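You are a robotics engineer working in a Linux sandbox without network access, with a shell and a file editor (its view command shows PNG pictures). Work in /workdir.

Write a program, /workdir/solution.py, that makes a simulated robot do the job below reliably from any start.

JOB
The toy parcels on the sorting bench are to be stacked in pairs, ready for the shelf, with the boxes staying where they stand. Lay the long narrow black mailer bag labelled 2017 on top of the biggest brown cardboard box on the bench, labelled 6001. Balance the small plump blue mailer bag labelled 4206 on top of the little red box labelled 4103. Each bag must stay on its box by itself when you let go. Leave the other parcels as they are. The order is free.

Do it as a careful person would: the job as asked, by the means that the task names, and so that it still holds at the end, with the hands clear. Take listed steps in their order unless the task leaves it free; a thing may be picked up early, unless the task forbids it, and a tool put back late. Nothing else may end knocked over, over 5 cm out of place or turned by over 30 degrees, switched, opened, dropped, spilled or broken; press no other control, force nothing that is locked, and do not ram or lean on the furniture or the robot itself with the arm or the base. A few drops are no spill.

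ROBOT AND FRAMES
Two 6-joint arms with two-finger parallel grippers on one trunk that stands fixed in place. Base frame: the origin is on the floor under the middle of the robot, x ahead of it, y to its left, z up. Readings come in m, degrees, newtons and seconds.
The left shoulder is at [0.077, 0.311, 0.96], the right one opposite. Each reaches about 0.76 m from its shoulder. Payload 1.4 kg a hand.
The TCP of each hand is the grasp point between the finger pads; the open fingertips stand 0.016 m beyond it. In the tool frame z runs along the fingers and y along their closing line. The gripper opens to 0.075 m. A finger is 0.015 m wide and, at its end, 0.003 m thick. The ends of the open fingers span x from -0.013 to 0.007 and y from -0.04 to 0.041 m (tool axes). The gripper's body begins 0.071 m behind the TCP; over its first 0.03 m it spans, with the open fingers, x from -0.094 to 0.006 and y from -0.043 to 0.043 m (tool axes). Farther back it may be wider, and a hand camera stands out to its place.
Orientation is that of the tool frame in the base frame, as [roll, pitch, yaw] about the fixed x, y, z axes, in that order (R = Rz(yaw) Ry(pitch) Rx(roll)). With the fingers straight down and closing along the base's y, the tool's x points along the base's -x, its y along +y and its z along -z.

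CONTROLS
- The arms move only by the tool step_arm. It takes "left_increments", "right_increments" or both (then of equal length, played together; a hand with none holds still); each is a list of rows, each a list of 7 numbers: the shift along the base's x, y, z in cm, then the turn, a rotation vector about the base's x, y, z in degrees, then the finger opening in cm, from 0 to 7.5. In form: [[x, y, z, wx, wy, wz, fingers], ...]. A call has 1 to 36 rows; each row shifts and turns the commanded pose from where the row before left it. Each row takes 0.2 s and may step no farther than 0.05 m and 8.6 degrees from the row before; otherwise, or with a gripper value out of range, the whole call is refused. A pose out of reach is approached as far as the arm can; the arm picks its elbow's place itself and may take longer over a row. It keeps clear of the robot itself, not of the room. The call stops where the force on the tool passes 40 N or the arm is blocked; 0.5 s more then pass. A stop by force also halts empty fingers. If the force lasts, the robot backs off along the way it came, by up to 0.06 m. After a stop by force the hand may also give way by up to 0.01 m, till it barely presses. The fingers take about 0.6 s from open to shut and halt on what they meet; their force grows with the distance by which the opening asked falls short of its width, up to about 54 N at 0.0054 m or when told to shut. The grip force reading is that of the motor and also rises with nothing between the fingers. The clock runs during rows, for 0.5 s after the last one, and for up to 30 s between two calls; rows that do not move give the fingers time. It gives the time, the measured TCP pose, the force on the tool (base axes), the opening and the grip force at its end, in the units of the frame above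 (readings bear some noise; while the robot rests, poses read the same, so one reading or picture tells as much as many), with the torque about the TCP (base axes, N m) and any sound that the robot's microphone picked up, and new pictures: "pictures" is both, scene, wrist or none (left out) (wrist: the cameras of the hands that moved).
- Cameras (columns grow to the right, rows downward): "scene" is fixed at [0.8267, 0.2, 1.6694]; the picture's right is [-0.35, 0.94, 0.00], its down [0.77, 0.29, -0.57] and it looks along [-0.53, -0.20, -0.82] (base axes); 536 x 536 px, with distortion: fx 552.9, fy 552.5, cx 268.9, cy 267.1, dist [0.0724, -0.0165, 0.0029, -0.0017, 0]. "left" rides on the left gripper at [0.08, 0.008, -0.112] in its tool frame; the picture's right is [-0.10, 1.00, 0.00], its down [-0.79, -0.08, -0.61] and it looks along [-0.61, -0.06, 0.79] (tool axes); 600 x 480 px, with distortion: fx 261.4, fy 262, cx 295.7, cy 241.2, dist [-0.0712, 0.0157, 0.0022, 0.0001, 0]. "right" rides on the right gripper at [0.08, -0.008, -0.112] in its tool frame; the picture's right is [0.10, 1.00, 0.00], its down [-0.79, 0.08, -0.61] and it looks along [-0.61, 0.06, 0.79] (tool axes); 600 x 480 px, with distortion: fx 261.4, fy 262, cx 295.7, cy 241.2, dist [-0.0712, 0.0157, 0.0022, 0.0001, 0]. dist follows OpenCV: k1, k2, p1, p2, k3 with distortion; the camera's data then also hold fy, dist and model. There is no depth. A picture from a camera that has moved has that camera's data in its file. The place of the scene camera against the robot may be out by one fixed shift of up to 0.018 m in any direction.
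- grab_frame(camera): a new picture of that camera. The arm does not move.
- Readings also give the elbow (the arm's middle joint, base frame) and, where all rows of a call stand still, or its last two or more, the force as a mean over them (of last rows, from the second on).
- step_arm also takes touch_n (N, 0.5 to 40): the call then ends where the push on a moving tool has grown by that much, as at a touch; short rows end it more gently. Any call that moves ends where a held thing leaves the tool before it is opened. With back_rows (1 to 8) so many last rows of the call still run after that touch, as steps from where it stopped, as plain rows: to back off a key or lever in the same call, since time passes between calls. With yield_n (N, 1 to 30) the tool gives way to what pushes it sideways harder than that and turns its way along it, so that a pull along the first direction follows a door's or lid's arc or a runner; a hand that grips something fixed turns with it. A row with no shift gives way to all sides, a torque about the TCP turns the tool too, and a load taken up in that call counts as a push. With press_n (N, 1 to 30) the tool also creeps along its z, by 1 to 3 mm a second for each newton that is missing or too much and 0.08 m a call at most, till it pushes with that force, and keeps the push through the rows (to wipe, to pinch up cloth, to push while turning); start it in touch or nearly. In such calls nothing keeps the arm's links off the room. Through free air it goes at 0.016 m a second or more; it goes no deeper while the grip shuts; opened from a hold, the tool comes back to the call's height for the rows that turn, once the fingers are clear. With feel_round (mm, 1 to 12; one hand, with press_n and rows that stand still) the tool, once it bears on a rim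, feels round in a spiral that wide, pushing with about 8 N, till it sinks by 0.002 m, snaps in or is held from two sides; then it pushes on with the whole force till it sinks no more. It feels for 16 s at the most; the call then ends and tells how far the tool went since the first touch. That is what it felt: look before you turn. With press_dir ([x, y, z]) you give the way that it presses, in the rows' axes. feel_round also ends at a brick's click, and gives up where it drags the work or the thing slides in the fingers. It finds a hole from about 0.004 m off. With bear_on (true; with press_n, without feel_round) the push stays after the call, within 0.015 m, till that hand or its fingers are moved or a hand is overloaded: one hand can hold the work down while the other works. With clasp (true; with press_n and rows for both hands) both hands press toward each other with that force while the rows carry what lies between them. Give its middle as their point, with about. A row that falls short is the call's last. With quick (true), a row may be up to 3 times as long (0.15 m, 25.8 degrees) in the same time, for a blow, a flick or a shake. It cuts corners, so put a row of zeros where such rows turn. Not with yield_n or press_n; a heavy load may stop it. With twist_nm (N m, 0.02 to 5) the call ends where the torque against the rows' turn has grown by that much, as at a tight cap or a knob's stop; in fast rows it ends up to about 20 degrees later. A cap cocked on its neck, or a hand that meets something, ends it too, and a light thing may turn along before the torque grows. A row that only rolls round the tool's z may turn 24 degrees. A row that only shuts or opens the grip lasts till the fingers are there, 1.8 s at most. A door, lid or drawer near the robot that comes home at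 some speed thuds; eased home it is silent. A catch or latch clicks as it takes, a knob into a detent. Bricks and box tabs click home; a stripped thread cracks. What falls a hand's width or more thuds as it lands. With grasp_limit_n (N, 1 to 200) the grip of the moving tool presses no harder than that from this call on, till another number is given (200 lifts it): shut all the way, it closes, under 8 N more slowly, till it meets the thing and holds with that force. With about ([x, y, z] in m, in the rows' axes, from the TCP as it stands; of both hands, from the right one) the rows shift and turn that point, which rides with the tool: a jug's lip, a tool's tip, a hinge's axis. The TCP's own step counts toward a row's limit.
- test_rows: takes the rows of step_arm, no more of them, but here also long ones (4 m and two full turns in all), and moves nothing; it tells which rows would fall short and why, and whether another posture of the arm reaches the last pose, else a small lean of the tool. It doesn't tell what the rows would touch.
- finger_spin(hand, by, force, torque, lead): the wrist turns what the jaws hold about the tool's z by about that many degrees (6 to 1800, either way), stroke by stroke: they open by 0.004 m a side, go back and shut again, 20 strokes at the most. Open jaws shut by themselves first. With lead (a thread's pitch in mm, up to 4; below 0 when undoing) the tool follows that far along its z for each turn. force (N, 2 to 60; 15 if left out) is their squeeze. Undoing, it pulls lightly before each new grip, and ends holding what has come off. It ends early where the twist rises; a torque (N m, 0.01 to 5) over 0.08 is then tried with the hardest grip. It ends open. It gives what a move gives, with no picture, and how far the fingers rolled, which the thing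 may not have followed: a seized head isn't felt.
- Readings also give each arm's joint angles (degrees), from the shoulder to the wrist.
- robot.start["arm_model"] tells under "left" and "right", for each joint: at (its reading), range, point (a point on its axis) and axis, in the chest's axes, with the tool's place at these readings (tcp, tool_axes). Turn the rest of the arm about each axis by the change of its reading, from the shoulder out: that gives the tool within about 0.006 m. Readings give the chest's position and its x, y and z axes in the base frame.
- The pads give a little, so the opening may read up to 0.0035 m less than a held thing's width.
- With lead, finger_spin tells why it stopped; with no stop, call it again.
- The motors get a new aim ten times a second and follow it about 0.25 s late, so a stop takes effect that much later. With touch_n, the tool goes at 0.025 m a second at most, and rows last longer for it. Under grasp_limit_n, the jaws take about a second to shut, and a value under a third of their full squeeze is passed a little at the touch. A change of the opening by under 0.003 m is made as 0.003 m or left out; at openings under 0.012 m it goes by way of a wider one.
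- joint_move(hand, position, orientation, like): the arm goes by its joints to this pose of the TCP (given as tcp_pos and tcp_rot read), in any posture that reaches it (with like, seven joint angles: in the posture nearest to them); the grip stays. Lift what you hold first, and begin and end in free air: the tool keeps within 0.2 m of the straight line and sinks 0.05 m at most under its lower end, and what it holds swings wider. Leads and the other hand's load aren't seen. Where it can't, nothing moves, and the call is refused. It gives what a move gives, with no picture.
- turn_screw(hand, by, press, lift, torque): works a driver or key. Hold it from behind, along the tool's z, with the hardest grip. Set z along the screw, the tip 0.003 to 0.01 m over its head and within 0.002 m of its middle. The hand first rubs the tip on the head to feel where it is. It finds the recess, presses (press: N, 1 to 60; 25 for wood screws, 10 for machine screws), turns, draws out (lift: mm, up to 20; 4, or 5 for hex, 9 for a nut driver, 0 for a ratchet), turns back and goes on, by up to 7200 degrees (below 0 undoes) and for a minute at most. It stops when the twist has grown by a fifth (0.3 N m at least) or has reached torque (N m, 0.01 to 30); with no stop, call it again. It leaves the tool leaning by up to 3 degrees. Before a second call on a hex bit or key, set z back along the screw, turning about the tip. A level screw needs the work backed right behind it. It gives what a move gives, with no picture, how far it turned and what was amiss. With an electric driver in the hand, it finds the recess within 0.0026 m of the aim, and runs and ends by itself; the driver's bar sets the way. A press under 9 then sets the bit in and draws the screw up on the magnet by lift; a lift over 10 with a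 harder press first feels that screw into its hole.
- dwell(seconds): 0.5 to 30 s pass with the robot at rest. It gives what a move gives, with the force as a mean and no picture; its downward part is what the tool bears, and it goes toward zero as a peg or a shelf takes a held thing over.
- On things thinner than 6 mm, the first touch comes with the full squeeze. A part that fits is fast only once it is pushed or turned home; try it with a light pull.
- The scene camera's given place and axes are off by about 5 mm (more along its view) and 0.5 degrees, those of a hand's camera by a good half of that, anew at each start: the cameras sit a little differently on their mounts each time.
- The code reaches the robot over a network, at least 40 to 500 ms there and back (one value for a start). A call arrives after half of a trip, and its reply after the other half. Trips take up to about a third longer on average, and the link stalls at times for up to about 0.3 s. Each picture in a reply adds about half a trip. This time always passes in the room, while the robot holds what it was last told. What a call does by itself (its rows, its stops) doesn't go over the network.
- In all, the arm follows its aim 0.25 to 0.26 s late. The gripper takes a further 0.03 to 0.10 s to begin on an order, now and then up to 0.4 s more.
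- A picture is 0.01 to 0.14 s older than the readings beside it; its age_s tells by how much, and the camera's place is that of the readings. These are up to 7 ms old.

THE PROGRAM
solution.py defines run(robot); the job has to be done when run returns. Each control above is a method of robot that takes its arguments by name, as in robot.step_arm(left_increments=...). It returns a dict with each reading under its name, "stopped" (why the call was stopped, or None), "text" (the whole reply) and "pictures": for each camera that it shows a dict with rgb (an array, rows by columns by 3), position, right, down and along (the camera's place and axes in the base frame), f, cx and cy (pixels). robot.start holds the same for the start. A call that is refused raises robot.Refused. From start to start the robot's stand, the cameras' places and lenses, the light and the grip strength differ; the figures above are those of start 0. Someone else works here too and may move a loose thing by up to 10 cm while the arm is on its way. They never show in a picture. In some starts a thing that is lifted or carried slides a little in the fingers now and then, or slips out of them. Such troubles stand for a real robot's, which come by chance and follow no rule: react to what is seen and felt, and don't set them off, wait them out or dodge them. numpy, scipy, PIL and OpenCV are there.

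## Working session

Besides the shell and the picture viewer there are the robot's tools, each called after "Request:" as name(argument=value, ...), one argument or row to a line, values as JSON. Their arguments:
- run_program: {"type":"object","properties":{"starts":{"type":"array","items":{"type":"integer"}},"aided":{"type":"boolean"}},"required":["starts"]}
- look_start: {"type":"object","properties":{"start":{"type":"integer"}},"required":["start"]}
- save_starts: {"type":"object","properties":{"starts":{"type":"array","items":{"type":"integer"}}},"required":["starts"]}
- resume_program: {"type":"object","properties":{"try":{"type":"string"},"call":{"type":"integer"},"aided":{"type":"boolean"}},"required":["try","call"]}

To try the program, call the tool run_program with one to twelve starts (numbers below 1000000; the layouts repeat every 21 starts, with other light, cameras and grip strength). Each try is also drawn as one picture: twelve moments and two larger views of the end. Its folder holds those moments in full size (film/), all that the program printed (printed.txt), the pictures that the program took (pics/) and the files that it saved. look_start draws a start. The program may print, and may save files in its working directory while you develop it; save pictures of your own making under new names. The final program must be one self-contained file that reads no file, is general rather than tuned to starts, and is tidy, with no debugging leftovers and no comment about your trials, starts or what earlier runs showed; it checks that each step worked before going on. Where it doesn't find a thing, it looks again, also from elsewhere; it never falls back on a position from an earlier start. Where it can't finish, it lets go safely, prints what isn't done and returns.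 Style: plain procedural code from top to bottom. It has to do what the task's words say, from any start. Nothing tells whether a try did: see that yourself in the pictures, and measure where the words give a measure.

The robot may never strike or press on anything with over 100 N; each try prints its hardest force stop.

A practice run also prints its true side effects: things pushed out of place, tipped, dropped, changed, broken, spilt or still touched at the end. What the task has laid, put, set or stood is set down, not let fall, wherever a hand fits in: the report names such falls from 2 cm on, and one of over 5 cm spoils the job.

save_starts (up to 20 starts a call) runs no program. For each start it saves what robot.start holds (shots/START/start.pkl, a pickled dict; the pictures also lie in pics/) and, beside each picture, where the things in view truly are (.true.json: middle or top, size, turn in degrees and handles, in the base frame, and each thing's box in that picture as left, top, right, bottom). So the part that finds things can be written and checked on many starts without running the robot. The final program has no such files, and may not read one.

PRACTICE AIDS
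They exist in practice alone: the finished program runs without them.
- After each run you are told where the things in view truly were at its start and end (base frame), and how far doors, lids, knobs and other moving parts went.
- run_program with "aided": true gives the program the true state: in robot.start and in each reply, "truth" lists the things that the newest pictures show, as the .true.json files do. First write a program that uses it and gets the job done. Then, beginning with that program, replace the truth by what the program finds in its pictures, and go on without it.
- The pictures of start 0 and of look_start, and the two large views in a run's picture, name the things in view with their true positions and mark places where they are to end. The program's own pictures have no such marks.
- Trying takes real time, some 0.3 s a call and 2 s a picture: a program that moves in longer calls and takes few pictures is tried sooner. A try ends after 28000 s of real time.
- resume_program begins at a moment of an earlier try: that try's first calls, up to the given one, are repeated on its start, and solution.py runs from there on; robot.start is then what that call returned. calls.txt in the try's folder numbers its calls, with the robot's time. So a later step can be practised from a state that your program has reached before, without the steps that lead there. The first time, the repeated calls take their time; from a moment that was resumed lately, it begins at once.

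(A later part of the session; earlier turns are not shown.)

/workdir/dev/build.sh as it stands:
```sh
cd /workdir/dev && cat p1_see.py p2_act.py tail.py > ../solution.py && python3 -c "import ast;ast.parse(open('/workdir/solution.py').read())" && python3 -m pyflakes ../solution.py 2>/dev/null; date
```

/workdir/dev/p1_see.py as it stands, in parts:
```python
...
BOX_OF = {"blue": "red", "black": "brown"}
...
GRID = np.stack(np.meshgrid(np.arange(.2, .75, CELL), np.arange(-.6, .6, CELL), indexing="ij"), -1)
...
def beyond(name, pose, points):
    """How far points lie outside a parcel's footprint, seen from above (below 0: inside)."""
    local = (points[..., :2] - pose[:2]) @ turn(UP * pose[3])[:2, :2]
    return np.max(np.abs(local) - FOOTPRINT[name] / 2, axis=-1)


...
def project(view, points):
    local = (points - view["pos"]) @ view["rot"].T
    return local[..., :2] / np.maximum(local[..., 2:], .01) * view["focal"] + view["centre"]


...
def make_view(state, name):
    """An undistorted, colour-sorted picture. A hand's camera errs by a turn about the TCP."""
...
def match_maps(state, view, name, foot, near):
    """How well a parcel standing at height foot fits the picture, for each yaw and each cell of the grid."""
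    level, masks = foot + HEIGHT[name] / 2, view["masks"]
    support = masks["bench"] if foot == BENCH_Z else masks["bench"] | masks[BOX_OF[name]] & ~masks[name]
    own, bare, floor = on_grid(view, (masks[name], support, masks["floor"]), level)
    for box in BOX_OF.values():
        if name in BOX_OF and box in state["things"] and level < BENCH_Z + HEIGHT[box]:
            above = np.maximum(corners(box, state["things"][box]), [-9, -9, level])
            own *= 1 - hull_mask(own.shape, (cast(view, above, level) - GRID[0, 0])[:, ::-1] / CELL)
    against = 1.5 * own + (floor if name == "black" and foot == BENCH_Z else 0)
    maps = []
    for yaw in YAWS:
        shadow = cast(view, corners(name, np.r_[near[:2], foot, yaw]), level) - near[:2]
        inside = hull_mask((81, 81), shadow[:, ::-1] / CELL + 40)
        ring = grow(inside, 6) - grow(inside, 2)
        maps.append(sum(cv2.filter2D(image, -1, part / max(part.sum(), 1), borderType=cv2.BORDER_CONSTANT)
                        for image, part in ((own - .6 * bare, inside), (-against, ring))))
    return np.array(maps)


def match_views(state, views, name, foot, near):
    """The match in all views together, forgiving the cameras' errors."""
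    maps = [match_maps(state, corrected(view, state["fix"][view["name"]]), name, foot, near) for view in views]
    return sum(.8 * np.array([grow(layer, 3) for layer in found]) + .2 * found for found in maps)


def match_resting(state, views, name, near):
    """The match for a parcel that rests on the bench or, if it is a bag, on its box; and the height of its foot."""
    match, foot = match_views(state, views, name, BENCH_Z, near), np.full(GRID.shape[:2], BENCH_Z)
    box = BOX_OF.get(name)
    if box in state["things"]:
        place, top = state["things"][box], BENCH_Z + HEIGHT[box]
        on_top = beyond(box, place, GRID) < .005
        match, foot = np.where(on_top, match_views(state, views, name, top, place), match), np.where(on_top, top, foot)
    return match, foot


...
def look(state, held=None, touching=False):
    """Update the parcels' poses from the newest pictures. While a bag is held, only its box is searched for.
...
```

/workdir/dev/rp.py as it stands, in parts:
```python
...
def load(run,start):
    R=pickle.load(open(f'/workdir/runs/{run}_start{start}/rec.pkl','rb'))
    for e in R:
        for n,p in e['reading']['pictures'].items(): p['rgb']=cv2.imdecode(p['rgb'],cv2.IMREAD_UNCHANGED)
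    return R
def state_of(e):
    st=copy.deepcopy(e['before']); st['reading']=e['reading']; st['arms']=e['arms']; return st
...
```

```bash
cd /workdir/dev; cat p2_act.py; echo ------; cat tail.py
```

```text
# ---------------------------------------------------------------- planning

def hand_rot(heading, lean=0, side=0):
    """Fingers down and closing across heading; their tips lean (degrees) ahead and to the left."""
    ahead = np.array([np.cos(heading), np.sin(heading), 0])
    left = np.cross(UP, ahead)
    return turn(ahead * np.radians(side)) @ turn(-left * np.radians(lean)) @ np.c_[-ahead, left, -UP]


def heading_of(rot):
    return np.arctan2(-rot[0, 1], rot[1, 1])


def steered(state, hand, rot):
    """The orientation to command so that the hand truly takes rot, by the error that its camera has shown."""
    return turn(-state["fix"][hand][3:]) @ rot


def way_out(rot):
    """The step, per metre of height, that takes the fingers off a bag without pushing it sideways."""
    left = np.cross(UP, np.cross(rot[:, 1], UP))
    return UP - left * rot[2, 1] / (left @ left)


def reachable(state, hand, pos, rot):
    """Whether the arm reaches a pose with a few degrees to spare at every joint."""
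    model = state["arms"][hand]
    low, high = np.array(model["range"], float).T
    spare = np.minimum(3, (high - low) / 2) - 1e-6
    angles = np.array(model["at"], float)
    for _ in range(15):
        points, axes, tcp, tool = arm_chain(state, hand, angles)
        error = np.r_[pos - tcp, .2 * turn_of(rot @ tool.T)]
        if np.linalg.norm(error) < 1e-3:
            return bool(np.all((angles >= low + spare) & (angles <= high - spare)))
        jacobian = np.c_[np.cross(axes, tcp - points), .2 * axes].T
        step = np.degrees(jacobian.T @ np.linalg.solve(jacobian @ jacobian.T + 1e-4 * np.eye(6), error))
        angles += step * min(1, 30 / np.abs(step).max())
    return False


def intrusion(state, bag, pos, rot):
    """How deep the open hand at this pose would reach into the parcels around a bag."""
    points = pos + np.concatenate([(part + part[:, None]).reshape(-1, 3) / 2 for part in hand_parts(OPEN / 100)]) @ rot.T
    depths = [np.minimum(.008 - beyond(name, pose, points), pose[2] + HEIGHT[name] + .008 - points[:, 2]).max()
              for name, pose in state["things"].items()
              if name != bag and pose[2] + HEIGHT[name] > state["things"][bag][2] + .02]
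    return max([0, *depths])


def grip_point(bag, pose, rot):
    """Where the TCP has to be for the fingertips to straddle the middle of a bag."""
    return pose[:3] + UP * GRIP_HEIGHT[bag] - .014 * rot[:, 2] * [1, 1, 0]


def box_top(state, bag):
    return state["things"][BOX_OF[bag]] + [0, 0, HEIGHT[BOX_OF[bag]], 0]


def plan_setting(state, bag, hand, heading, lean, side):
    """Cost and hand orientation for setting a bag, gripped in this way, on its box (None if out of reach)."""
    top = box_top(state, bag)
    lengthwise, square = ((top[3] - heading + step / 2) % step - step / 2 for step in (np.pi, np.pi / 2))
    swings = (lengthwise, 0), (square, 15), (0, 25)
    options = {(round(swing, 3), more): cost + 10 * abs(swing) + 3 * more
               for (swing, cost), more in itertools.product(swings[::-1], (0, 5, 10))}
    for (swing, more), cost in sorted(options.items(), key=lambda option: option[1]):
        rot = hand_rot(heading + swing, lean + more, side)
        highest = grip_point(bag, top, rot) + way_out(rot) * (RISE + .01)
        if reachable(state, hand, highest, steered(state, hand, rot)):
            return cost, rot
    return None


def plan_grip(state, bag):
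    """The most upright way to grip a bag that keeps clear of its neighbours and also reaches the top of its box."""
    pose, top = state["things"][bag], box_top(state, bag)
    options = []
    for flip, lean, side in itertools.product((0, np.pi), range(0, 40, 5), range(-25, 30, 5)):
        heading = pose[3] + flip
        rot = hand_rot(heading, lean, side)
        facing_away = np.array([np.cos(heading), np.sin(heading)]) @ (top - pose)[:2] < -.05
        cost = lean + SIDE_COST[bag] * abs(side) + 10 * facing_away
        cost += 5000 * intrusion(state, bag, grip_point(bag, pose, rot), rot)
        for hand in HANDS:
            swing = np.linalg.norm(turn_of(hand_rot(heading) @ hand_rot(heading_of(tool_pose(state, hand)[1])).T))
            options.append((cost + 4 * swing + 60 * (hand != HAND_FOR[bag]), hand, heading, lean, side))
    best = None
    for cost, hand, heading, lean, side in sorted(options):
        if cost >= (best["cost"] if best else 200):
            break
        rot = hand_rot(heading, lean, side)
        pos = grip_point(bag, pose, rot)
        lifted = pos + UP * (max(top[2] - pose[2], 0) + CARRY[bag])
        if all(reachable(state, hand, point, steered(state, hand, rot)) for point in (lifted, pos)):
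            setting = plan_setting(state, bag, hand, heading, lean, side)
            if setting and (best is None or cost + setting[0] < best["cost"]):
                best = {"cost": cost + setting[0], "hand": hand, "angles": (heading, lean, side), "pos": pos, "rot": rot}
    return best


# ---------------------------------------------------------------- moving

def holding(state, hand):
    return state["reading"][hand + "_opening"] > .005 and state["reading"][hand + "_finger_force"] > .7


def move(robot, state, hand, pos=None, rot=None, grip=None, pace=.03, wait=0, loaded=False, **options):
    """Move the commanded pose in a straight line, pace metres a row. Tells whether it got to the end."""
    pos = state["aim"][hand][0] if pos is None else np.array(pos, float)
    rot = state["aim"][hand][1] if rot is None else rot
    grip = state["grip"][hand] = state["grip"][hand] if grip is None else grip
    for _ in range(5):
        from_pos, from_rot = state["aim"][hand]
        shift, swing = pos - from_pos, turn_of(rot @ from_rot.T)
        count = int(np.clip(np.ceil(max(np.linalg.norm(shift) / pace, np.linalg.norm(swing) / .12)), 1, 36 - wait))
        rows = [(np.r_[100 * shift, np.degrees(swing)] / count).tolist() + [grip]] * count + [[0] * 6 + [grip]] * wait
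        reading = state["reading"] = robot.step_arm(**{hand + "_increments": rows}, **options)
        short = re.search(r"out of reach.*?row (\d+)", reading["text"])
        done = min(int(short[1]) / count, 1) if short else 1
        state["aim"][hand] = from_pos + done * shift, turn(done * swing) @ from_rot
        if reading["stopped"]:
            state["aim"][hand] = tool_pose(state, hand)
        LOG(state, hand, pos)
        # A soft bag that gives way in the grip is reported as having left it, so the grip force decides.
        if "left the tool" not in (reading["stopped"] or "") or (loaded and not holding(state, hand)):
            break
    return done == 1 and not reading["stopped"] and (not loaded or holding(state, hand))


def glide(robot, state, hand, pos, **options):
    """Move on so that the measured TCP, which trails the commanded one, arrives at pos."""
    lag = state["aim"][hand][0] - tool_pose(state, hand)[0]
    return move(robot, state, hand, pos + np.clip(lag, -.012, .012), **options)


def travel(robot, state, hand, pos, rot, **options):
    """Take an empty hand to a pose, passing above the parcels."""
    here = tool_pose(state, hand)[0]
    if here[2] < TRAVEL_Z - .015 and np.linalg.norm((pos - here)[:2]) > .08:
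        move(robot, state, hand, np.r_[here[:2], TRAVEL_Z])
    return move(robot, state, hand, pos, rot, OPEN, **options)


def park(robot, state, hand):
    if np.linalg.norm(tool_pose(state, hand)[0] - PARK[hand]) > .04:
        travel(robot, state, hand, PARK[hand], hand_rot(0))


def look_from_above(robot, state, hand, point, heading):
    """Look down on a point through the open fingers, the hand tilted outward no more than its reach demands."""
    park(robot, state, HANDS[hand == "left"])
    outward = (point - state["arms"][hand]["point"][0]) * [1, 1, 0]
    for height, tilt in itertools.product((.15, .12), range(0, 45, 5)):
        rot = turn(np.cross(outward, UP) / np.linalg.norm(outward) * np.radians(tilt)) @ hand_rot(heading)
        pos = point + rot[:, 2] * height / rot[2, 2] - .02 * np.array([np.cos(heading), np.sin(heading), 0])
        if reachable(state, hand, pos, rot):
            break
    travel(robot, state, hand, pos, rot, wait=1, pictures="both")
    look(state)


# ---------------------------------------------------------------- the job

def off_centre(state, bag):
    """How far a bag lies from the middle of its box's top; infinite unless it is seen to rest there."""
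    if bag not in state["things"] or BOX_OF[bag] not in state["things"]:
        return np.inf
    offset = state["things"][bag] - box_top(state, bag)
    return np.linalg.norm(offset[:2]) if abs(offset[2]) < .018 else np.inf


def stacked(state, bag, limits):
    return bag in state["set down"] and off_centre(state, bag) < limits[bag]


def find(robot, state, bag):
    """Make sure that a bag and its box are known, if need be by looking along the bench with the hands' cameras."""
    spots = sorted(itertools.product((.43, .55), (.3, .1, -.1, -.3)),
                   key=lambda spot: spot[0] + abs(spot[1] - PARK[HAND_FOR[bag]][1]) / 4)
    for x, y in spots:
        if bag in state["things"] and BOX_OF[bag] in state["things"]:
            break
        state["last seen"].pop(bag, None)
        look_from_above(robot, state, HANDS[y < 0], np.array([x, y, BENCH_Z + .07]), 0)
    return bag in state["things"] and BOX_OF[bag] in state["things"]


def shifted(state, name, before):
    """How far a parcel has gone from its pose before; infinite if it is no longer seen."""
    return np.linalg.norm((state["things"][name] - before)[:3]) if name in state["things"] else np.inf


def approach(robot, state, bag, close):
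    """Come to just above a bag, until a look from there shows it where the look before did. Returns the grip."""
    checked = False
    for _ in range(8):
        way = find(robot, state, bag) and not stacked(state, bag, CENTRED) and plan_grip(state, bag)
        if not way:
            return None
        hand, before = way["hand"], state["things"][bag]
        tcp, rot = tool_pose(state, hand)
        close = close and np.linalg.norm((tcp - way["pos"])[:2]) < .15
        if checked and close and np.linalg.norm(turn_of(rot @ way["rot"].T)) < .4:
            return way
        if close:
            above = way["pos"] + way_out(way["rot"]) * HOVER[bag]
            move(robot, state, hand, above, steered(state, hand, way["rot"]), OPEN, .02, 1, pictures="both")
            look(state)
        else:
            look_from_above(robot, state, hand, way["pos"], way["angles"][0])
        checked, close = close and shifted(state, bag, before) < .012, shifted(state, bag, before) < .03
    return None


def tighten(robot, state, hand):
    """Close the fingers a little at a time until they press firmly on a soft bag. Tells whether they feel it."""
    while state["reading"][hand + "_finger_force"] < FIRM and state["grip"][hand] - .4 > NARROWEST:
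        move(robot, state, hand, grip=state["grip"][hand] - .4, wait=2)
    return holding(state, hand)


def hangs_on(robot, state, bag, hand):
    """Whether new pictures show a bag up at the raised fingertips, not resting below them."""
    move(robot, state, hand, pictures="both")
    views = [make_view(state, name) for name in state["reading"]["pictures"]]
    tcp = tool_pose(state, hand)[0]
    hanging = match_views(state, views, bag, tcp[2] - .035, tcp)[:, distance_from(tcp) < .06].max()
    resting = match_resting(state, views, bag, tcp)[0][:, distance_from(tcp) < .12].max()
    NOTE("   hang", round(hanging, 2), round(resting, 2))
    return hanging > max(resting, .2)


def pinch(robot, state, bag, way, width):
    """Lower the open fingers over a bag and, if it is still between them, close them to width. Tells whether it was."""
    hand, before = way["hand"], state["things"][bag]
    move(robot, state, hand, way["pos"] + way_out(way["rot"]) * (HOVER[bag] - .02), steered(state, hand, way["rot"]), pace=.012)
    glide(robot, state, hand, way["pos"], pace=.012, wait=1, pictures="both")
    look(state, touching=True)
    error = tool_pose(state, hand)[0] - way["pos"]
    if shifted(state, bag, before) > .03 or np.linalg.norm(error[:2]) > .025 or error[2] > .035:
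        return False
    for opening in (5.5, 4):
        move(robot, state, hand, grip=opening)
    move(robot, state, hand, grip=width, wait=2)
    return True


def let_go(robot, state, bag, hand):
    """Open the fingers by stages and draw them up off a bag. If it snags on one, lower it again and work it loose."""
    (pos, rot), upright = tool_pose(state, hand), state["aim"][hand][1]
    first, second, third = np.maximum(RELEASE[bag], state["grip"][hand]).tolist()
    move(robot, state, hand, grip=(state["grip"][hand] + first) / 2)
    move(robot, state, hand, grip=first, wait=2)
    move(robot, state, hand, pos + way_out(rot) * .025, grip=second, pace=.006)
    for _ in range(8):
        glide(robot, state, hand, pos + way_out(rot) * RISE, rot=upright, grip=third, pace=.01)
        if not hangs_on(robot, state, bag, hand):
            break
        glide(robot, state, hand, pos + way_out(rot) * .015, pace=.012)
        for twist, opening in ((.35, OPEN), (-.35, first), (.35, OPEN), (0, third)):
            move(robot, state, hand, rot=turn(UP * twist) @ upright, grip=opening)


def look_at_load(state, bag, way, rot):
    """See in the newest pictures where the parcels are and how far the held bag has slid in the fingers."""
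    tcp = tool_pose(state, way["hand"])[0]
    usual = -grip_point(bag, np.zeros(4), rot) - UP * SAG[bag]
    state["things"][bag] = np.r_[tcp + usual + way["slid"], heading_of(rot)]
    look(state, held=bag)
    seen = state["things"][bag][:3] - tcp - usual
    way["slid"] = seen - np.clip(seen, -PLAY[bag], PLAY[bag])
    NOTE("   slid", seen * 1000)


def carry(robot, state, bag, way, pos, rot):
    """Take a lifted bag to pos and look from there. Tells whether it is still in the hand."""
    hand = way["hand"]
    glide(robot, state, hand, pos, rot=steered(state, hand, rot), pace=.02, wait=1, loaded=True, pictures="both")
    if not (holding(state, hand) or hangs_on(robot, state, bag, hand)):
        return False
    look_at_load(state, bag, way, rot)
    tighten(robot, state, hand)
    return True


def lower(robot, state, bag, way, target, rot):
    """Lower a held bag on to its box. Tells whether it got there and the box is still seen under it."""
    hand, box = way["hand"], BOX_OF[bag]
    before = state["things"][box]
    if move(robot, state, hand, target + UP * .012, pace=.01, loaded=True):
        glide(robot, state, hand, target, pace=.005, loaded=True)
    move(robot, state, hand, pictures="both")
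    look_at_load(state, bag, way, rot)
    return tool_pose(state, hand)[0][2] < target[2] + .02 and shifted(state, box, before) < .012


def deliver(robot, state, bag, way):
    """Lift a gripped bag, carry it over its box and set it down there, or failing that where it was taken.
    Tells how it ended: "placed", "put back" or "lost"."""
    hand, box, rot, taken = way["hand"], BOX_OF[bag], way["rot"], tool_pose(state, way["hand"])[0]
    pos = aside = np.r_[taken[:2], max(BENCH_Z + HEIGHT[box] + GRIP_HEIGHT[bag] + CARRY[bag], taken[2] + .035)]
    way["slid"] = np.zeros(3)
    move(robot, state, hand, taken + UP * .035, pace=.008, wait=1, loaded=True)
    if not tighten(robot, state, hand):
        return "put back"
    for _ in range(10):
        if not carry(robot, state, bag, way, pos, rot):
            return "lost"
        setting = box in state["things"] and plan_setting(state, bag, hand, *way["angles"])
        if not setting:
            if pos is aside:
                break
            pos, rot = aside, way["rot"]
            continue
        rot = setting[1]
        target = grip_point(bag, box_top(state, bag), rot) + UP * SAG[bag] - way["slid"]
        over_box = pos is not aside and np.linalg.norm((target - tool_pose(state, hand)[0])[:2]) < PLAY[bag]
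        pos = target + UP * (CARRY[bag] - SAG[bag])
        if over_box:
            if lower(robot, state, bag, way, target, rot):
                return "placed"
            move(robot, state, hand, pos, pace=.01, loaded=True)
            pos, rot = aside, way["rot"]
    if not carry(robot, state, bag, way, aside, way["rot"]):
        return "lost"
    glide(robot, state, hand, taken + UP * (SAG[bag] - way["slid"][2]), pace=.01, loaded=True)
    return "put back"


def stack(robot, state, bag):
    """One go at taking a bag and setting it on its box, ending with a look at what came of it."""
    for stage, width in enumerate(GRIP_WIDTHS[bag], 1):
        way = approach(robot, state, bag, close=stage > 1)
        if way is None:
            return
        hand, outcome = way["hand"], "put back"
        state["set down"].discard(bag)
        NOTE("   way", way["hand"], np.round([np.degrees(way["angles"][0]), *way["angles"][1:], way["cost"]]))
        pinched = pinch(robot, state, bag, way, width)
        if pinched and stage == len(GRIP_WIDTHS[bag]) and tighten(robot, state, hand):
            outcome = deliver(robot, state, bag, way)
            NOTE("   outcome", outcome)
        left_at, rot = tool_pose(state, hand)
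        if outcome != "lost":
            let_go(robot, state, bag, hand)
        if not pinched:
            break
    if outcome == "placed":
        state["set down"].add(bag)
        state["things"][bag][2] = box_top(state, bag)[2]
    else:
        state["things"].pop(bag, None)
        left_at[2] = BENCH_Z + .06
    look_from_above(robot, state, hand, left_at - UP * .02, heading_of(rot))


def run(robot):
    state = {"reading": robot.start, "arms": robot.start["arm_model"], "grip": dict.fromkeys(HANDS, OPEN),
             "fix": dict.fromkeys(("scene", *HANDS), np.zeros(6)), "scene prior": (np.zeros(6), [.012] * 3 + [.01] * 3),
             "things": {}, "last seen": {}, "set down": set()}
    state["aim"] = {hand: tool_pose(state, hand) for hand in HANDS}
    state["edge"] = near_edge(make_view(state, "scene"))
    look(state)
    for _ in range(2):
        for bag in BOX_OF:
            for attempt in range(4):
                if not stacked(state, bag, CENTRED if attempt < 3 else STEADY):
                    stack(robot, state, bag)
        for hand in HANDS:
            park(robot, state, hand)
        state["reading"] = robot.step_arm(**{hand + "_increments": [[0] * 6 + [OPEN]] * 5 for hand in HANDS},
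                                          pictures="both")
        look(state)
        if all(stacked(state, bag, STEADY) for bag in BOX_OF):
            break
    for bag, box in BOX_OF.items():
        if stacked(state, bag, STEADY):
            print(f"The {TITLE[bag]} lies on the {TITLE[box]}, {off_centre(state, bag) * 100:.1f} cm from its middle.")
        else:
            print(f"Not done: the {TITLE[bag]} does not lie on the {TITLE[box]}.")
------


import pickle
REC = []
np.set_printoptions(precision=3, suppress=True, linewidth=200)
def NOTE(*a):
    print(*a, file=open('log.txt', 'a'))
def LOG(state, hand, pos):
    r = state['reading']; p, R = tool_pose(state, hand)
    note = [l[:150] for l in r['text'].split('\n') if 'out of reach' in l or 'sound' in l or 'heard' in l]
    NOTE(f"  {hand[0]} t={r['clock']} p={p} e={np.round((p-pos)*1000)} Fz={r[hand+'_wrist_force'][2]} o={r[hand+'_opening']} gf={r[hand+'_finger_force']} {(r['stopped'] or '')[:60]} {note or ''}")
_look = look
def look(state, held=None, touching=False):
    import copy
    before = copy.deepcopy({k: state[k] for k in ('things', 'last seen', 'edge', 'fix', 'scene prior')})
    _look(state, held, touching)
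    NOTE(f"LOOK{len(REC)} {held or ''} " + ' | '.join(f"{n} {'/'.join('%.2f' % x for x in state['score'].get(n, []))} {np.round(p[:3]*1000).astype(int).tolist()} {np.degrees(p[3])%180:.0f}".replace(', ', ',') for n, p in state['things'].items()),
         {v['name'][0]: np.degrees(f[3:]).round().tolist() for v, f in zip(state['views'], state['used']) if v['name'] != 'scene'})
    r = {k: v for k, v in state['reading'].items() if k != 'text'}
    r['pictures'] = {n: {**p, 'rgb': cv2.imencode('.png', p['rgb'])[1]} for n, p in r['pictures'].items()}
    REC.append({'reading': r, 'before': before, 'held': held, 'touching': touching, 'arms': state['arms']})
_run = run
def run(robot):
    try:
        _run(robot)
    finally:
        pickle.dump(REC, open('rec.pkl', 'wb'))
```

```bash
cd /workdir/dev; cat e14.py; echo ------; cat e11.py; echo -----; cat lean.py
```

```text
def tr(state):
    T=state['reading']['truth']
    b=[t for t in T if 'size' in t and t['size'][2]==.095][0]
    g=[t for t in T if 'corners' in t and np.linalg.norm(np.subtract(*np.array(t['corners'])[[0,2]]))>.19]
    return b,(g[0] if g else None)
def show(tag,state):
    b,g=tr(state); print(tag,np.round(tool_pose(state,'left')[0]*1000),'F',state['reading']['left_wrist_force'],'box',b['centre'][:2],b['yaw'],'bag',g and g['centre'],g and g['top_z'])
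def run(robot):
    S=robot.start
    state = {"reading": S, "arms": S["arm_model"], "grip": dict.fromkeys(HANDS, OPEN),
             "fix": dict.fromkeys(("scene", *HANDS), np.zeros(6)), "scene prior": (np.zeros(6), [.012] * 3 + [.01] * 3),
             "things": {}, "last seen": {}, "set down": set()}
    state["aim"] = {hand: tool_pose(state, hand) for hand in HANDS}
    hand='left'; move(robot,state,hand,pictures='both'); b,g=tr(state); show('start',state)
    out=np.array([0,1.,0]); wall=np.array([g['centre'][0],b['centre'][1]+.074,BENCH_Z])
    for lean in (0,10,20):
      for tilt in range(0,45,5):
        rot=turn(np.array([0,-1,0])*np.radians(tilt))@hand_rot(np.pi/2,-lean)
        if reachable(state,hand,wall+out*.04+UP*.13,rot): break
      else: continue
      break
    print(lean,tilt)
    travel(robot,state,hand,wall+out*.04+UP*.15,rot)
    move(robot,state,hand,wall+out*.032+UP*.10,pace=.015)
    glide(robot,state,hand,wall+out*.032+UP*.09,pace=.006)
    for d,h,g in ((.032,.05,7.5),(.04,.02,7.5),(.04,.02,4),(.04,.02,2.2),(.07,.03,2.2),(.12,.03,2.2),(.12,.03,4),(.12,.08,5)):
        move(robot,state,hand,wall+out*d+UP*h,grip=g,pace=.006,pictures='both',wait=1); show(f'{d} {h} {g} gf={state["reading"]["left_finger_force"]}',state)
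------

_carry=carry; CALLS={'blue':0,'black':0}
def carry(robot,state,bag,way,pos,rot):
    CALLS[bag]+=1
    if CALLS[bag]==2:
        hand=way['hand']; f=np.random.default_rng(int(robot.start['pictures']['scene']['f']*100)+len(bag)+SEED).uniform(.35,.85)
        p=tool_pose(state,hand)[0]; g=state['grip'][hand]
        glide(robot,state,hand,p+f*(pos-p),pace=.02,loaded=True)
        move(robot,state,hand,grip=5.5 if bag=='black' else 7,wait=4); move(robot,state,hand,grip=g,wait=3)
        NOTE('   outcome DROPPED',bag,round(f,2))
    return _carry(robot,state,bag,way,pos,rot)
SEED=0
-----
import sys,numpy as np,rp,show as S,p1_see as P,cv2
P.SHAPE['edge']=((0,.2,.06),(.05,.223,.05),(.09,.2,.02)); P.HEIGHT['edge']=.09
for run,s,ks in (('018',3,(31,32,33,35,37)),('018',7,(26,27,28,29,30,31)),('018',13,(20,21,22,23)),('012',20,(24,26,28,30,32))):
    R=rp.load(run,s)
    for k in ks:
        st=rp.state_of(R[k]); st['things'].pop('black',None); st.setdefault('edge',.33)
        views=[P.make_view(st,n) for n in st['reading']['pictures']]
        box=st['things']['brown']; d=P.beyond('brown',box,P.GRID); band=(d>.01)&(d<.06)&(P.GRID[...,0]>st['edge'])
        o=f'{s}/{k}'
        m=P.match_views(st,views,'black',P.BENCH_Z,box); m[:,~band]=-1; kk,i,j=np.unravel_index(m.argmax(),m.shape)
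        o+=f" flat {m.max():.2f} {((P.GRID[i,j]-box[:2])*1000).round()} {kk*15}"
        for v in views: v['masks']['edge']=v['masks']['black']
        m=P.match_views(st,views,'edge',P.BENCH_Z,box); m[:,~band]=-1; kk,i,j=np.unravel_index(m.argmax(),m.shape)
        o+=f" | edge {m.max():.2f} {((P.GRID[i,j]-box[:2])*1000).round()} {kk*15}"
        print(o)
```

```bash
cd /workdir/dev; python3 lean.py; ls /workdir; cat brief.py; cat scan.py; cat rp.py
```

```text
3/31 flat 0.05 [ 18. 130.] 0 | edge 0.54 [-62. 125.] 0
3/32 flat -0.09 [-101.   97.] 0 | edge 0.63 [-31.  87.] 0
3/33 flat 0.24 [ 11. 100.] 165 | edge 0.60 [-49. 110.] 0
3/35 flat -0.04 [-112.  117.] 0 | edge 0.34 [-32.  97.] 165
3/37 flat -0.02 [-105.  116.] 0 | edge 0.27 [-45. 106.] 0
7/26 flat 0.27 [ 25. 109.] 165 | edge 0.62 [40. 99.] 165
7/27 flat 0.35 [ 19. 101.] 165 | edge 0.62 [ 24. 101.] 165
7/28 flat 0.36 [ 18. 103.] 165 | edge 0.82 [33. 93.] 165
7/29 flat 0.32 [22. 97.] 165 | edge 0.80 [27. 97.] 165
7/30 flat 0.17 [ 14. 108.] 165 | edge 0.35 [ 19. 103.] 165
7/31 flat 0.41 [ 13. 105.] 165 | edge 0.62 [ 18. 105.] 165
13/20 flat 0.44 [ 21. 117.] 165 | edge 0.71 [ 31. 107.] 0
13/21 flat 0.52 [ 12. 105.] 165 | edge 0.89 [ 27. 100.] 165
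13/22 flat 0.20 [ 23. 110.] 165 | edge 0.41 [ 28. 105.] 165
13/23 flat 0.52 [ 22. 106.] 165 | edge 0.84 [27. 96.] 165
20/24 flat -0.02 [ -7. -86.] 90 | edge 0.00 [-132. -121.] 60
20/26 flat -0.08 [ -14. -109.] 90 | edge -0.06 [-29. -89.] 105
20/28 flat -0.01 [-21. -93.] 90 | edge 0.01 [-136.  -98.] 75
20/30 flat -0.01 [-19. -86.] 90 | edge 0.00 [-134.  -96.] 75
20/32 flat -0.19 [ -25. -108.] 105 | edge -0.05 [ -40. -103.] 105
dev
pics
runs
shots
solution.py
start0
import sys,re,glob
def brief(d,full=False):
    out=[]
    L=open(d+'/log.txt').read().split('\n')
    last=''
    for i,l in enumerate(L):
        m=re.match(r'  (\w) t=([\d.]+) p=\[(.*?)\] .* Fz=(\S+) o=(\S+) gf=(\S+) (.*)',l)
        if m:
            last=f"{m[1]} t{float(m[2]):.0f} {[int(round(float(x)*1000)) for x in m[3].split()]} o{float(m[5])*1000:.0f} g{m[6]}".replace(', ',',')
            if 'left the tool' in m[7] and float(m[6])<.8: out.append('   LOST '+last)
            elif 'reach' in m[7]: out.append('   REACH '+last)
            elif m[7].strip() and 'left the tool' not in m[7]: out.append('   STOP '+last+m[7][:100])
        elif l.startswith('LOOK'):
            parts=l.split(' {')[0]
            k=parts.split()[0]
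            seg={p.split()[0]:p for p in re.sub(r'^LOOK\d+ (blue|black)? ','',parts).split(' | ') if p.strip()}
            keep=[('blue','red'),('black','brown')][last.startswith('l')] if last and not full else ('blue','red','black','brown')
            out.append(f"{k[4:]} {last} :: "+' | '.join(seg.get(n,n+' MISSING') for n in keep))
        elif l.strip().startswith('slid'): out[-1]+=' s'+str([int(round(float(x))) for x in re.findall(r'-?[\d.]+',l)]).replace(' ','')
        elif l.strip().startswith(('hang','outcome')): out[-1]+=' /'+l.strip()
        elif l.strip(): out.append(l)
    return '\n'.join(out)
if __name__=='__main__':
    for s in sys.argv[2:]:
        print('==',s); print(brief(f'/workdir/runs/{sys.argv[1]}_start{s}'))
import sys,re,glob,numpy as np
for d in sorted(sum([glob.glob(f'/workdir/runs/{r}_start*') for r in sys.argv[1:]],[]),key=lambda d:(d.split('_start')[0],int(d.split('start')[-1]))):
    L=open(d+'/log.txt').read().split('\n'); ev=[]; prev={}; hang=[]; hand=''
    for l in L:
        if l.startswith('LOOK'):
            k=l.split()[0][4:]; held=l.split(' ')[1]
            cur={m[0]:(m[1],np.array(list(map(int,m[2].split(','))))) for m in re.findall(r'(\w+) (\S*) \[(-?\d+,-?\d+,-?\d+)\]',l)}
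            for n in ('brown','red','blue','black'):
                if n not in cur: ev.append(f'{k}:{n}-MISS')
                elif n in prev and n!=held and n!=lastheld and np.linalg.norm(cur[n][1]-prev[n][1])>22: ev.append(f'{k}:{n}{(cur[n][1]-prev[n][1]).tolist()}'.replace(' ',''))
            prev.update(cur); lastheld=held
        elif l.startswith('   hang'):
            a,b=map(float,l.split()[1:]); hang.append(a-max(b,.2))
            if a>max(b,.2): ev.append(f'HANG{a:.2f}/{b:.2f}')
        elif l.startswith('   outcome') and 'placed' not in l: ev.append(l.strip()[8:].upper())
        elif 'force' in l and 'stopped' in l: ev.append('FORCE')
        elif 'blocked' in l: ev.append('BLOCKED')
    ways=sum(l.startswith('   way') for l in L)
    print(d.split('/')[-1].replace('_start','/'),'w',ways,f"h{max([h for h in hang if h<=0]):.2f}" if hang else '',' '.join(ev)[:330])
import sys,pickle,glob,cv2,numpy as np,copy
sys.path.insert(0,'/workdir/dev')
import p1_see as P, show as S
def load(run,start):
    R=pickle.load(open(f'/workdir/runs/{run}_start{start}/rec.pkl','rb'))
    for e in R:
        for n,p in e['reading']['pictures'].items(): p['rgb']=cv2.imdecode(p['rgb'],cv2.IMREAD_UNCHANGED)
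    return R
def state_of(e):
    st=copy.deepcopy(e['before']); st['reading']=e['reading']; st['arms']=e['arms']; return st
def txt(st):
    return ' | '.join(f"{n} {'/'.join('%.2f' % x for x in st['score'].get(n, []))} {np.round(p[:3]*1000).astype(int).tolist()} {np.degrees(p[3])%180:.0f}".replace(', ', ',') for n, p in st['things'].items())
if __name__=='__main__':
    run,start=sys.argv[1:3]; R=load(run,start); ims=[];lab=[]
    for k in map(int,sys.argv[3:]):
        st=state_of(R[k]); P.look(st,R[k]['held']); print(k,txt(st))
        o=S.overlay(st); ims+=o; lab+=[f"{k} {v['name']} t={R[k]['reading']['clock']}" for v in st['views']]
    S.sheet(ims,2 if len(ims)<=4 else 4 if len(ims)>6 else 2,1 if len(ims)<=4 else .75,lab)
```

```bash
cd /workdir/dev; for s in 3 7 13; do python3 brief.py 018 $s | tail -22 | cut -c1-190; done
```

```text
75 l t424 [487,299,1002] o75 g0.0 :: black MISSING | brown 1.13/1.13 [413,85,780] 1
76 r t429 [397,-302,1002] o75 g0.0 :: blue 0.86/0.86 [411,-101,820] 96 | red 0.19/0.18 [413,-102,780] 3
77 l t435 [478,121,1001] o75 g0.0 :: black MISSING | brown 1.10/1.06 [412,87,776] 1
78 r t442 [480,-122,1003] o75 g0.0 :: blue 0.65/0.63 [413,-103,826] 92 | red 0.10/0.09 [416,-103,781] 179
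79 r t445 [490,-299,1003] o75 g0.0 :: blue 0.24/0.23 [413,-105,821] 96 | red 0.03/0.01 [416,-105,780] 0
80 l t450 [394,300,999] o75 g0.0 :: black MISSING | brown 1.22/1.22 [414,74,775] 2
81 l t454 [385,114,1000] o75 g0.0 :: black MISSING | brown 1.69/1.60 [418,90,777] 1
82 r t460 [387,-115,1003] o75 g0.2 :: blue 1.10/1.08 [415,-99,821] 92 | red 0.20/0.20 [414,-102,781] 180
83 l t467 [486,299,1001] o75 g0.1 :: black MISSING | brown 1.13/1.13 [413,85,780] 1
84 r t472 [399,-301,1002] o75 g0.1 :: blue 0.84/0.84 [411,-101,820] 96 | red 0.17/0.16 [413,-103,780] 3
85 l t478 [480,122,1001] o75 g0.1 :: black MISSING | brown 1.10/1.07 [412,87,776] 1
86 r t485 [482,-122,1004] o75 g0.0 :: blue 0.64/0.61 [414,-103,826] 92 | red 0.10/0.07 [416,-103,781] 179
87 r t488 [492,-298,1006] o75 g0.1 :: blue 0.21/0.20 [414,-105,821] 96 | red 0.02/0.01 [417,-105,780] 180
88 l t494 [394,301,999] o75 g0.1 :: black MISSING | brown 1.22/1.22 [415,74,776] 2
89 l t497 [386,113,999] o75 g0.0 :: black MISSING | brown 1.69/1.60 [419,90,777] 1
90 r t504 [389,-114,1004] o75 g0.1 :: blue 1.10/1.08 [415,-99,822] 91 | red 0.21/0.20 [415,-102,781] 0
91 l t510 [488,299,1002] o75 g0.0 :: black MISSING | brown 1.13/1.13 [414,85,780] 1
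92 r t515 [399,-301,1003] o75 g0.1 :: blue 0.86/0.85 [411,-101,820] 96 | red 0.19/0.18 [414,-103,780] 3
93 l t521 [479,122,1000] o75 g0.0 :: black MISSING | brown 1.10/1.07 [412,87,776] 1
94 r t528 [483,-121,1005] o75 g0.0 :: blue 0.62/0.62 [413,-103,826] 93 | red 0.09/0.06 [416,-103,781] 179
95 r t531 [491,-298,1006] o75 g0.1 :: blue 0.23/0.22 [413,-106,821] 97 | red 0.03/0.01 [416,-105,780] 180
96 r t534 [265,-358,1013] o75 g0.1 :: blue 1.29/1.28 [413,-104,822] 94 | red 0.37/0.35 [416,-105,780] 1
17 l t100 [524,222,799] o75 g0.1 :: black 0.43/0.42 [536,214,790] 169 | brown 0.93/0.93 [522,27,779] 0
18 l t116 [542,224,947] o18 g5.2 :: black  [557,214,926] 171 | brown 1.00/1.00 [527,29,778] 180 s[8,-10,9] /outcome DROPPED black 0.45 /hang -0.3 0.18 /outcome lost
19 l t129 [467,45,964] o75 g0.0 :: black 0.62 [540,153,783] 173 | brown 1.32/1.32 [527,30,778] 0
20 l t132 [488,168,938] o75 g0.1 :: black 0.62/0.61 [541,151,783] 175 | brown 1.27/1.26 [528,29,779] 0
21 l t135 [539,182,869] o75 g0.1 :: black 0.55/0.53 [543,146,791] 175 | brown 1.20/1.20 [527,31,779] 0
   way left [ -5.  15. -20. 102.]
22 l t139 [545,155,809] o75 g0.0 :: black 0.30/0.20 [542,147,787] 175 | brown 0.67/0.67 [527,30,779] 0 /hang 0.12 0.54
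23 l t159 [540,175,860] o75 g0.1 :: black 0.52/0.47 [542,147,787] 175 | brown 1.18/1.17 [526,30,780] 0
   way left [ -5.  15. -20.  96.]
24 l t163 [543,151,809] o74 g0.1 :: black 0.36/0.27 [541,145,789] 174 | brown 0.67/0.67 [525,30,779] 0
   REACH l t177 [545,151,947] o22 g4.0
   REACH l t178 [545,152,947] o22 g3.9
25 l t178 [545,152,947] o22 g3.9 :: black  [545,148,907] 0 | brown 1.11/1.11 [520,26,775] 0 s[-4,0,-10]
   REACH l t180 [545,154,948] o16 g2.5
   REACH l t184 [519,41,956] o14 g0.0 /hang -0.21 0.36 /outcome lost
26 l t187 [462,74,956] o75 g0.1 :: black MISSING | brown 1.36/1.29 [526,29,778] 0
27 l t191 [399,312,990] o75 g0.1 :: black MISSING | brown 1.27/1.27 [527,27,780] 0
28 l t194 [398,118,993] o75 g0.0 :: black 0.37 [551,132,789] 157 | brown 1.37/1.36 [528,28,775] 1
29 l t197 [499,164,943] o75 g0.1 :: black 0.34/0.22 [563,115,790] 171 | brown 1.25/1.25 [526,27,775] 0
30 l t202 [259,451,995] o75 g0.1 :: black MISSING | brown 0.99/0.99 [527,25,780] 1
31 l t207 [394,315,995] o75 g0.1 :: black 0.41 [539,116,793] 169 | brown 1.26/1.26 [529,23,775] 0
32 l t211 [260,455,1001] o75 g0.1 :: black 0.13/0.10 [535,122,785] 168 | brown 0.94/0.94 [530,21,778] 0
6 r t37 [468,-279,970] o75 g0.1 :: blue 1.65/1.65 [465,-261,790] 93 | red 0.66/0.65 [453,-164,782] 1
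7 r t40 [467,-264,900] o75 g0.0 :: blue 1.20/1.20 [464,-259,789] 93 | red 0.68/0.67 [451,-162,781] 1
   way right [93.  0.  0. 16.]
8 r t45 [466,-258,826] o75 g0.0 :: blue 0.56/0.55 [461,-257,781] 94 | red 0.32/0.32 [451,-159,780] 180
9 r t56 [465,-257,891] o24 g5.8 :: blue  [460,-255,847] 95 | red 0.30/0.30 [452,-159,780] 179 s[-5,2,-7]
10 r t58 [455,-158,901] o24 g6.0 :: blue  [450,-155,857] 89 | red 0.48/0.48 [451,-156,781] 179 s[-5,2,-7]
11 r t63 [452,-155,864] o24 g5.8 :: blue  [447,-152,822] 88 | red 0.35/0.35 [451,-156,781] 0 s[-5,3,-5] /outcome placed /hang 0.34 1.0
12 r t72 [438,-178,987] o75 g0.0 :: blue 1.33/1.33 [450,-150,824] 89 | red 0.33/0.32 [452,-160,782] 179
13 l t80 [447,231,936] o75 g0.1 :: black 1.11/1.10 [472,225,777] 1 | brown 1.28/1.28 [474,25,780] 0
14 l t84 [468,226,853] o75 g0.0 :: black 0.81/0.81 [472,226,778] 2 | brown 1.24/1.24 [473,26,780] 180
   way left [ 2. 20.  0. 20.]
15 l t88 [475,225,805] o75 g0.0 :: black 0.45/0.45 [474,222,787] 180 | brown 0.96/0.95 [472,28,780] 180 /hang 0.84 0.49 /hang 0.35 0.7
16 l t120 [469,223,862] o75 g0.1 :: black 0.77/0.66 [475,220,775] 169 | brown 1.24/1.24 [472,28,782] 180
17 l t123 [469,219,856] o75 g0.0 :: black 0.80/0.80 [476,216,775] 168 | brown 1.15/1.15 [474,25,781] 179
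   way left [-12.  20.   0.  22.]
18 l t127 [477,216,798] o75 g0.0 :: black 0.43/0.41 [480,215,783] 167 | brown 0.94/0.94 [471,28,781] 180
19 l t144 [491,222,949] o22 g4.8 :: black  [491,212,923] 164 | brown 1.15/1.14 [474,23,779] 179 s[-5,-9,4] /outcome DROPPED black 0.47 /hang -0.28 0.37 /outcome lost
20 l t155 [425,33,963] o75 g0.0 :: black 0.44 [507,130,787] 168 | brown 1.33/1.33 [473,30,778] 0
21 l t158 [469,139,945] o75 g0.1 :: black 0.54/0.48 [504,120,788] 170 | brown 1.26/1.26 [472,25,778] 180
22 l t163 [257,436,1003] o75 g0.1 :: black 0.20/0.11 [499,126,785] 166 | brown 1.05/1.05 [473,24,778] 0
23 l t170 [462,139,941] o75 g0.1 :: black 0.52/0.50 [501,116,788] 170 | brown 1.27/1.27 [471,22,777] 180
24 l t176 [257,435,1003] o75 g0.1 :: black 0.24/0.16 [497,123,785] 165 | brown 1.03/1.03 [472,21,778] 0
```

```bash
cd /workdir/dev; cat replay.py; cat > q1.py <<'E'
import sys,numpy as np,rp,p1_see as P
for run,s,k in (('019',6,17),('016',39,0),('016',40,0),('016',41,0)):
    R=rp.load(run,s); st=rp.state_of(R[k]); print(st['edge']); P.look(st,R[k]['held'],R[k]['touching']); print(rp.txt(st))
E
python3 q1.py; nproc
```

```text
import sys,glob,pickle,numpy as np,rp,show as S,p1_see as P,cv2
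from multiprocessing import Pool
cv2.setNumThreads(1)
def one(d):
    run,s=d.split('/')[-1].split('_start'); R=rp.load(run,s)
    st=S.new_state({**R[0]['reading'],'arm_model':R[0]['arms']}); out=[]; last=None
    for k,e in enumerate(R):
        st['reading']=e['reading']; B=e['before']['things']
        for bag in {e['held'],last}-{None}:
            st['things'].pop(bag,None)
            if bag in B: st['things'][bag]=B[bag].copy()
        P.look(st,e['held'],e['held'] is None and min(e['reading'][h+'_tcp_pos'][2] for h in P.HANDS)<.83); last=e['held']
        out.append((e['held'],{n:p.copy() for n,p in st['things'].items()},dict(st['score']),[np.degrees(f[3:]) for v,f in zip(st['views'],st['used']) if v['name']!='scene']))
    return run+'/'+s,st['edge'],out
if __name__=='__main__':
    D=sorted(sum([glob.glob(f'/workdir/runs/{r}_start*') for r in sys.argv[1:]],[]))
    A=Pool(2).map(one,D,1); pickle.dump(A,open('/tmp/replay.pkl','wb'))
    for name,edge,out in A:
        ev=[];prev={};lh=None
        for k,(held,T,sc,fx) in enumerate(out):
            for n in ('brown','red','blue','black'):
                if n not in T: ev.append(f'{k}:{n}-MISS')
                elif n in prev and n not in(held,lh) and np.linalg.norm((T[n]-prev[n])[:3])>.018: ev.append(f'{k}:{n}{((T[n]-prev[n])[:3]*1000).round().astype(int).tolist()}'.replace(' ',''))
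            if np.abs(fx).max()>7: ev.append(f'{k}:fix{np.abs(fx).max():.0f}')
            prev.update(T); lh=held
        print(name,f'{edge:.3f}',' '.join(ev)[:200])
0.2800000000000001
brown 0.53/0.52 [423,82,778] 0 | red 1.18/1.18 [405,-109,778] 180 | blue 1.35/1.35 [413,-269,779] 89 | black 0.59/0.31 [326,47,878] 26
0.33500000000000013
brown 1.32 [475,27,778] 0 | red 0.93 [454,-164,778] 180 | blue 1.04 [462,-325,781] 90 | black 0.49 [474,219,778] 174
0.33500000000000013
brown 0.80 [471,33,780] 0 | red 0.98 [451,-159,780] 180 | blue 0.73 [460,-320,783] 90 | black 0.83 [471,231,780] 180
0.3300000000000001
brown 1.31 [470,33,780] 179 | red 1.06 [448,-159,780] 179 | blue 1.07 [455,-320,784] 89 | black 0.66 [472,230,780] 178
2
```

```bash
cd /workdir/dev; cp p1_see.py p1_v016.py; cp p2_act.py p2_v016.py
python3 - <<'E'
s=open('p1_see.py').read()
s=s.replace('''    for box in BOX_OF.values():
        if name in BOX_OF and box''','''    own *= GRID[..., 0] > state["edge"] - .02
    for box in BOX_OF.values():
        if name in BOX_OF and box''')
s=s.replace("on_top = beyond(box, place, GRID) < .005","on_top = beyond(box, place, GRID) < .005 ")
open('p1_see.py','w').write(s)
E
cat > q1.py <<'E'
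import sys,numpy as np,rp,p1_see as P
R=rp.load('019',6)
for k in (15,16,17):
    st=rp.state_of(R[k]); views=[P.make_view(st,n) for n in st['reading']['pictures']]
    box=st['things']['brown']; d=P.beyond('brown',box,P.GRID)
    print(k,[v['name'] for v in views],st['things'].get('black'))
    for vs in [views]+[[v] for v in views]:
        m=P.match_views(st,vs,'black',.875,box).max(0)
        print('  ',[ '%.2f'%m[(d>a)&(d<=b)].max() for a,b in ((-.08,-.06),(-.06,-.04),(-.04,-.03),(-.03,-.02),(-.02,-.01),(-.01,.005))])
    P.look(st,R[k]['held'],R[k]['touching']); print(rp.txt(st))
E
python3 q1.py
```

```text
15 ['scene', 'left'] [4.21820180e-01 7.44001507e-02 8.78100000e-01 1.23481092e-04]
   ['0.40', '0.38', '0.16', '0.17', '0.19', '0.25']
   ['0.08', '0.07', '0.03', '-0.02', '-0.00', '-0.00']
   ['0.32', '0.31', '0.26', '0.24', '0.25', '0.28']
brown 0.43/0.42 [419,76,782] 180 | red  [399,-117,782] 1 | blue  [409,-278,784] 89 | black  [413,76,878] 0
16 ['scene', 'left'] [0.41274009 0.07588935 0.87695801 0.00794459]
   ['0.59', '0.71', '0.70', '0.66', '0.64', '0.70']
   ['0.30', '0.44', '0.49', '0.54', '0.56', '0.57']
   ['0.37', '0.36', '0.29', '0.23', '0.17', '0.18']
brown 0.43/0.43 [419,78,781] 180 | red 1.37/1.36 [399,-114,781] 0 | blue 1.22/1.22 [408,-276,783] 89 | black 0.71/0.52 [428,76,881] 0
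17 ['scene', 'right', 'left'] [0.42770071 0.07580082 0.88054931 0.00300227]
   ['0.41', '0.54', '0.56', '0.60', '0.62', '0.65']
   ['0.29', '0.43', '0.48', '0.54', '0.56', '0.57']
   ['0.00', '0.00', '0.00', '0.00', '0.00', '0.00']
   ['0.25', '0.26', '0.25', '0.23', '0.23', '0.21']
brown 0.53/0.52 [423,82,778] 0 | red 1.18/1.18 [405,-109,778] 180 | blue 1.35/1.35 [413,-269,779] 89 | black 0.65/0.31 [321,47,878] 31
```

```bash
cd /workdir/dev; cat show.py; python3 - <<'E'
import sys,numpy as np,rp,p1_see as P,cv2
R=rp.load('019',6); st=rp.state_of(R[17]); ims=[]
for n in ('scene','left'):
    v=P.make_view(st,n); rgb=st['reading']['pictures'][n]['rgb']
    c=np.zeros_like(rgb)
    for name,col in (('bench',(200,200,200)),('floor',(90,90,90)),('brown',(160,110,50)),('red',(255,0,0)),('blue',(0,0,255)),('black',(0,160,0))): c[v['masks'][name]]=col
    p=P.project(v,np.array([[.42,.08,.88]]))[0].astype(int); h=110 if n=='scene' else 200
    x0,y0=np.clip(p-h,0,[rgb.shape[1]-2*h,rgb.shape[0]-2*h])
    ims.append(np.hstack([cv2.resize(a[y0:y0+2*h,x0:x0+2*h],(440,440),interpolation=cv2.INTER_NEAREST) for a in (rgb,c)]))
cv2.imwrite('/workdir/pics/a.png',np.vstack(ims)[...,::-1])
E
```

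```text
import pickle,json,cv2,numpy as np,sys
sys.path.insert(0,'/workdir/dev')
import p1_see as P
COL={'blue':(255,80,0),'red':(0,0,255),'brown':(0,170,255),'black':(0,255,0),'bench':(255,255,255),'floor':(90,60,60)}
def plain(st,v):
    p=st['reading']['pictures'][v['name']]
    K=np.array([[p['f'],0,p['cx']],[0,p['fy'],p['cy']],[0,0,1]])
    return np.ascontiguousarray((255*(cv2.undistort(p['rgb'],K,p['dist'])[:,:,::-1]/255.)**.75).astype(np.uint8))
def paint(st,v):
    o=plain(st,v)
    for k,m in v['masks'].items(): o[m]=COL[k]
    o[~v['seen']]=(o[~v['seen']]*[1,.5,1]).astype(np.uint8)
    return o
def sheet(ims,cols,sc,labels=None,out='/workdir/pics/a.png'):
    T=[]
    for i,im in enumerate(ims):
        if im.shape[1]==600: im=im[::-1,::-1]
        k=480*sc/im.shape[0]
        im=cv2.resize(im,None,fx=k,fy=k,interpolation=cv2.INTER_AREA)
        W=int(600*sc) if any(j.shape[1]==600 for j in ims) else int(480*sc)
        t=np.zeros((int(480*sc),W,3),np.uint8); im=im[:t.shape[0],:W]; t[:im.shape[0],:im.shape[1]]=im
        if labels: cv2.putText(t,str(labels[i]),(4,14),0,.5,(0,255,255),1)
        T.append(t)
    while len(T)%cols: T.append(T[0]*0)
    cv2.imwrite(out,np.vstack([np.hstack(T[i:i+cols]) for i in range(0,len(T),cols)]))
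def shot(s): return pickle.load(open(f'/workdir/shots/{s}/start.pkl','rb'))
def rec(s,run='005'): return pickle.load(open(f'/workdir/runs/{run}_start{s}/rec.pkl','rb'))
def overlay(st):
    out=[]
    for v,view in enumerate(st['views']):
        im=plain(st,view); c=P.corrected(view,st['used'][v])
        for n,p in st['things'].items():
            cv2.polylines(im,[np.clip(P.hull_of(P.project(c,P.corners(n,p))),-5000,5000).round().astype(np.int32)],True,(255,0,255),1)
        for vv,n,Q in st['marks']:
            if vv==v:
                for p in Q: cv2.circle(im,tuple(p.round().astype(int).tolist()),1,(0,255,0),-1)
        out.append(im)
    return out
def new_state(S):
    st={'arms':S['arm_model'],'reading':S,'things':{},'last seen':{},'fix':{n:np.zeros(6) for n in('scene','left','right')},'scene prior':(np.zeros(6),[.012]*3+[.01]*3)}
    st['edge']=P.near_edge(P.make_view(st,'scene')); return st
LAY={'black':(0.416,0.276),'brown':(0.42,0.08),'red':(0.40,-0.11),'blue':(0.41,-0.27)}
def true_xy(s):
    T=json.load(open(f'/workdir/shots/{s}/pics/000_scene.true.json'))['things']
    b=[t for t in T if abs(t['size'][2]-.095)<.001][0]['centre']
    return {n:np.array(p)+np.array(b[:2])-LAY['brown'] for n,p in LAY.items()}
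def truth_of(r,prev):
    out=dict(prev)
    for t in r['truth']:
        c=np.array(t['centre'])
        if t['name']=='mailer bag':
            if 'size' in t: n={.05:'black',.081:'blue'}.get(t['size'][2])
            else:
                k=np.array(t['corners']); n='black' if np.linalg.norm(k[0]-k[2])>.19 else 'blue'
        else: n={.095:'brown',.042:'red'}.get(t['size'][2]) if 'size' in t else None
        if n: out[n]=np.r_[c[:2],t['foot_top_z'][0] if 'size' in t else c[2]-{'blue':.034,'black':.016}[n]]
    return out
def line(st,T):
    np.set_printoptions(precision=0,suppress=True,linewidth=200)
    o=[]
    for n in ('brown','red','blue','black'):
        p=st['things'].get(n); sc='/'.join(f'{x:.2f}' for x in st['score'].get(n,[]))
        o.append(f"{n} {sc} "+('MISSING' if p is None else f"{((p[:3]-T[n])*1000).round().astype(int).tolist()} {(np.degrees(p[3])+45)%90-45:.0f}".replace(', ',',')))
    return ' | '.join(o)
```

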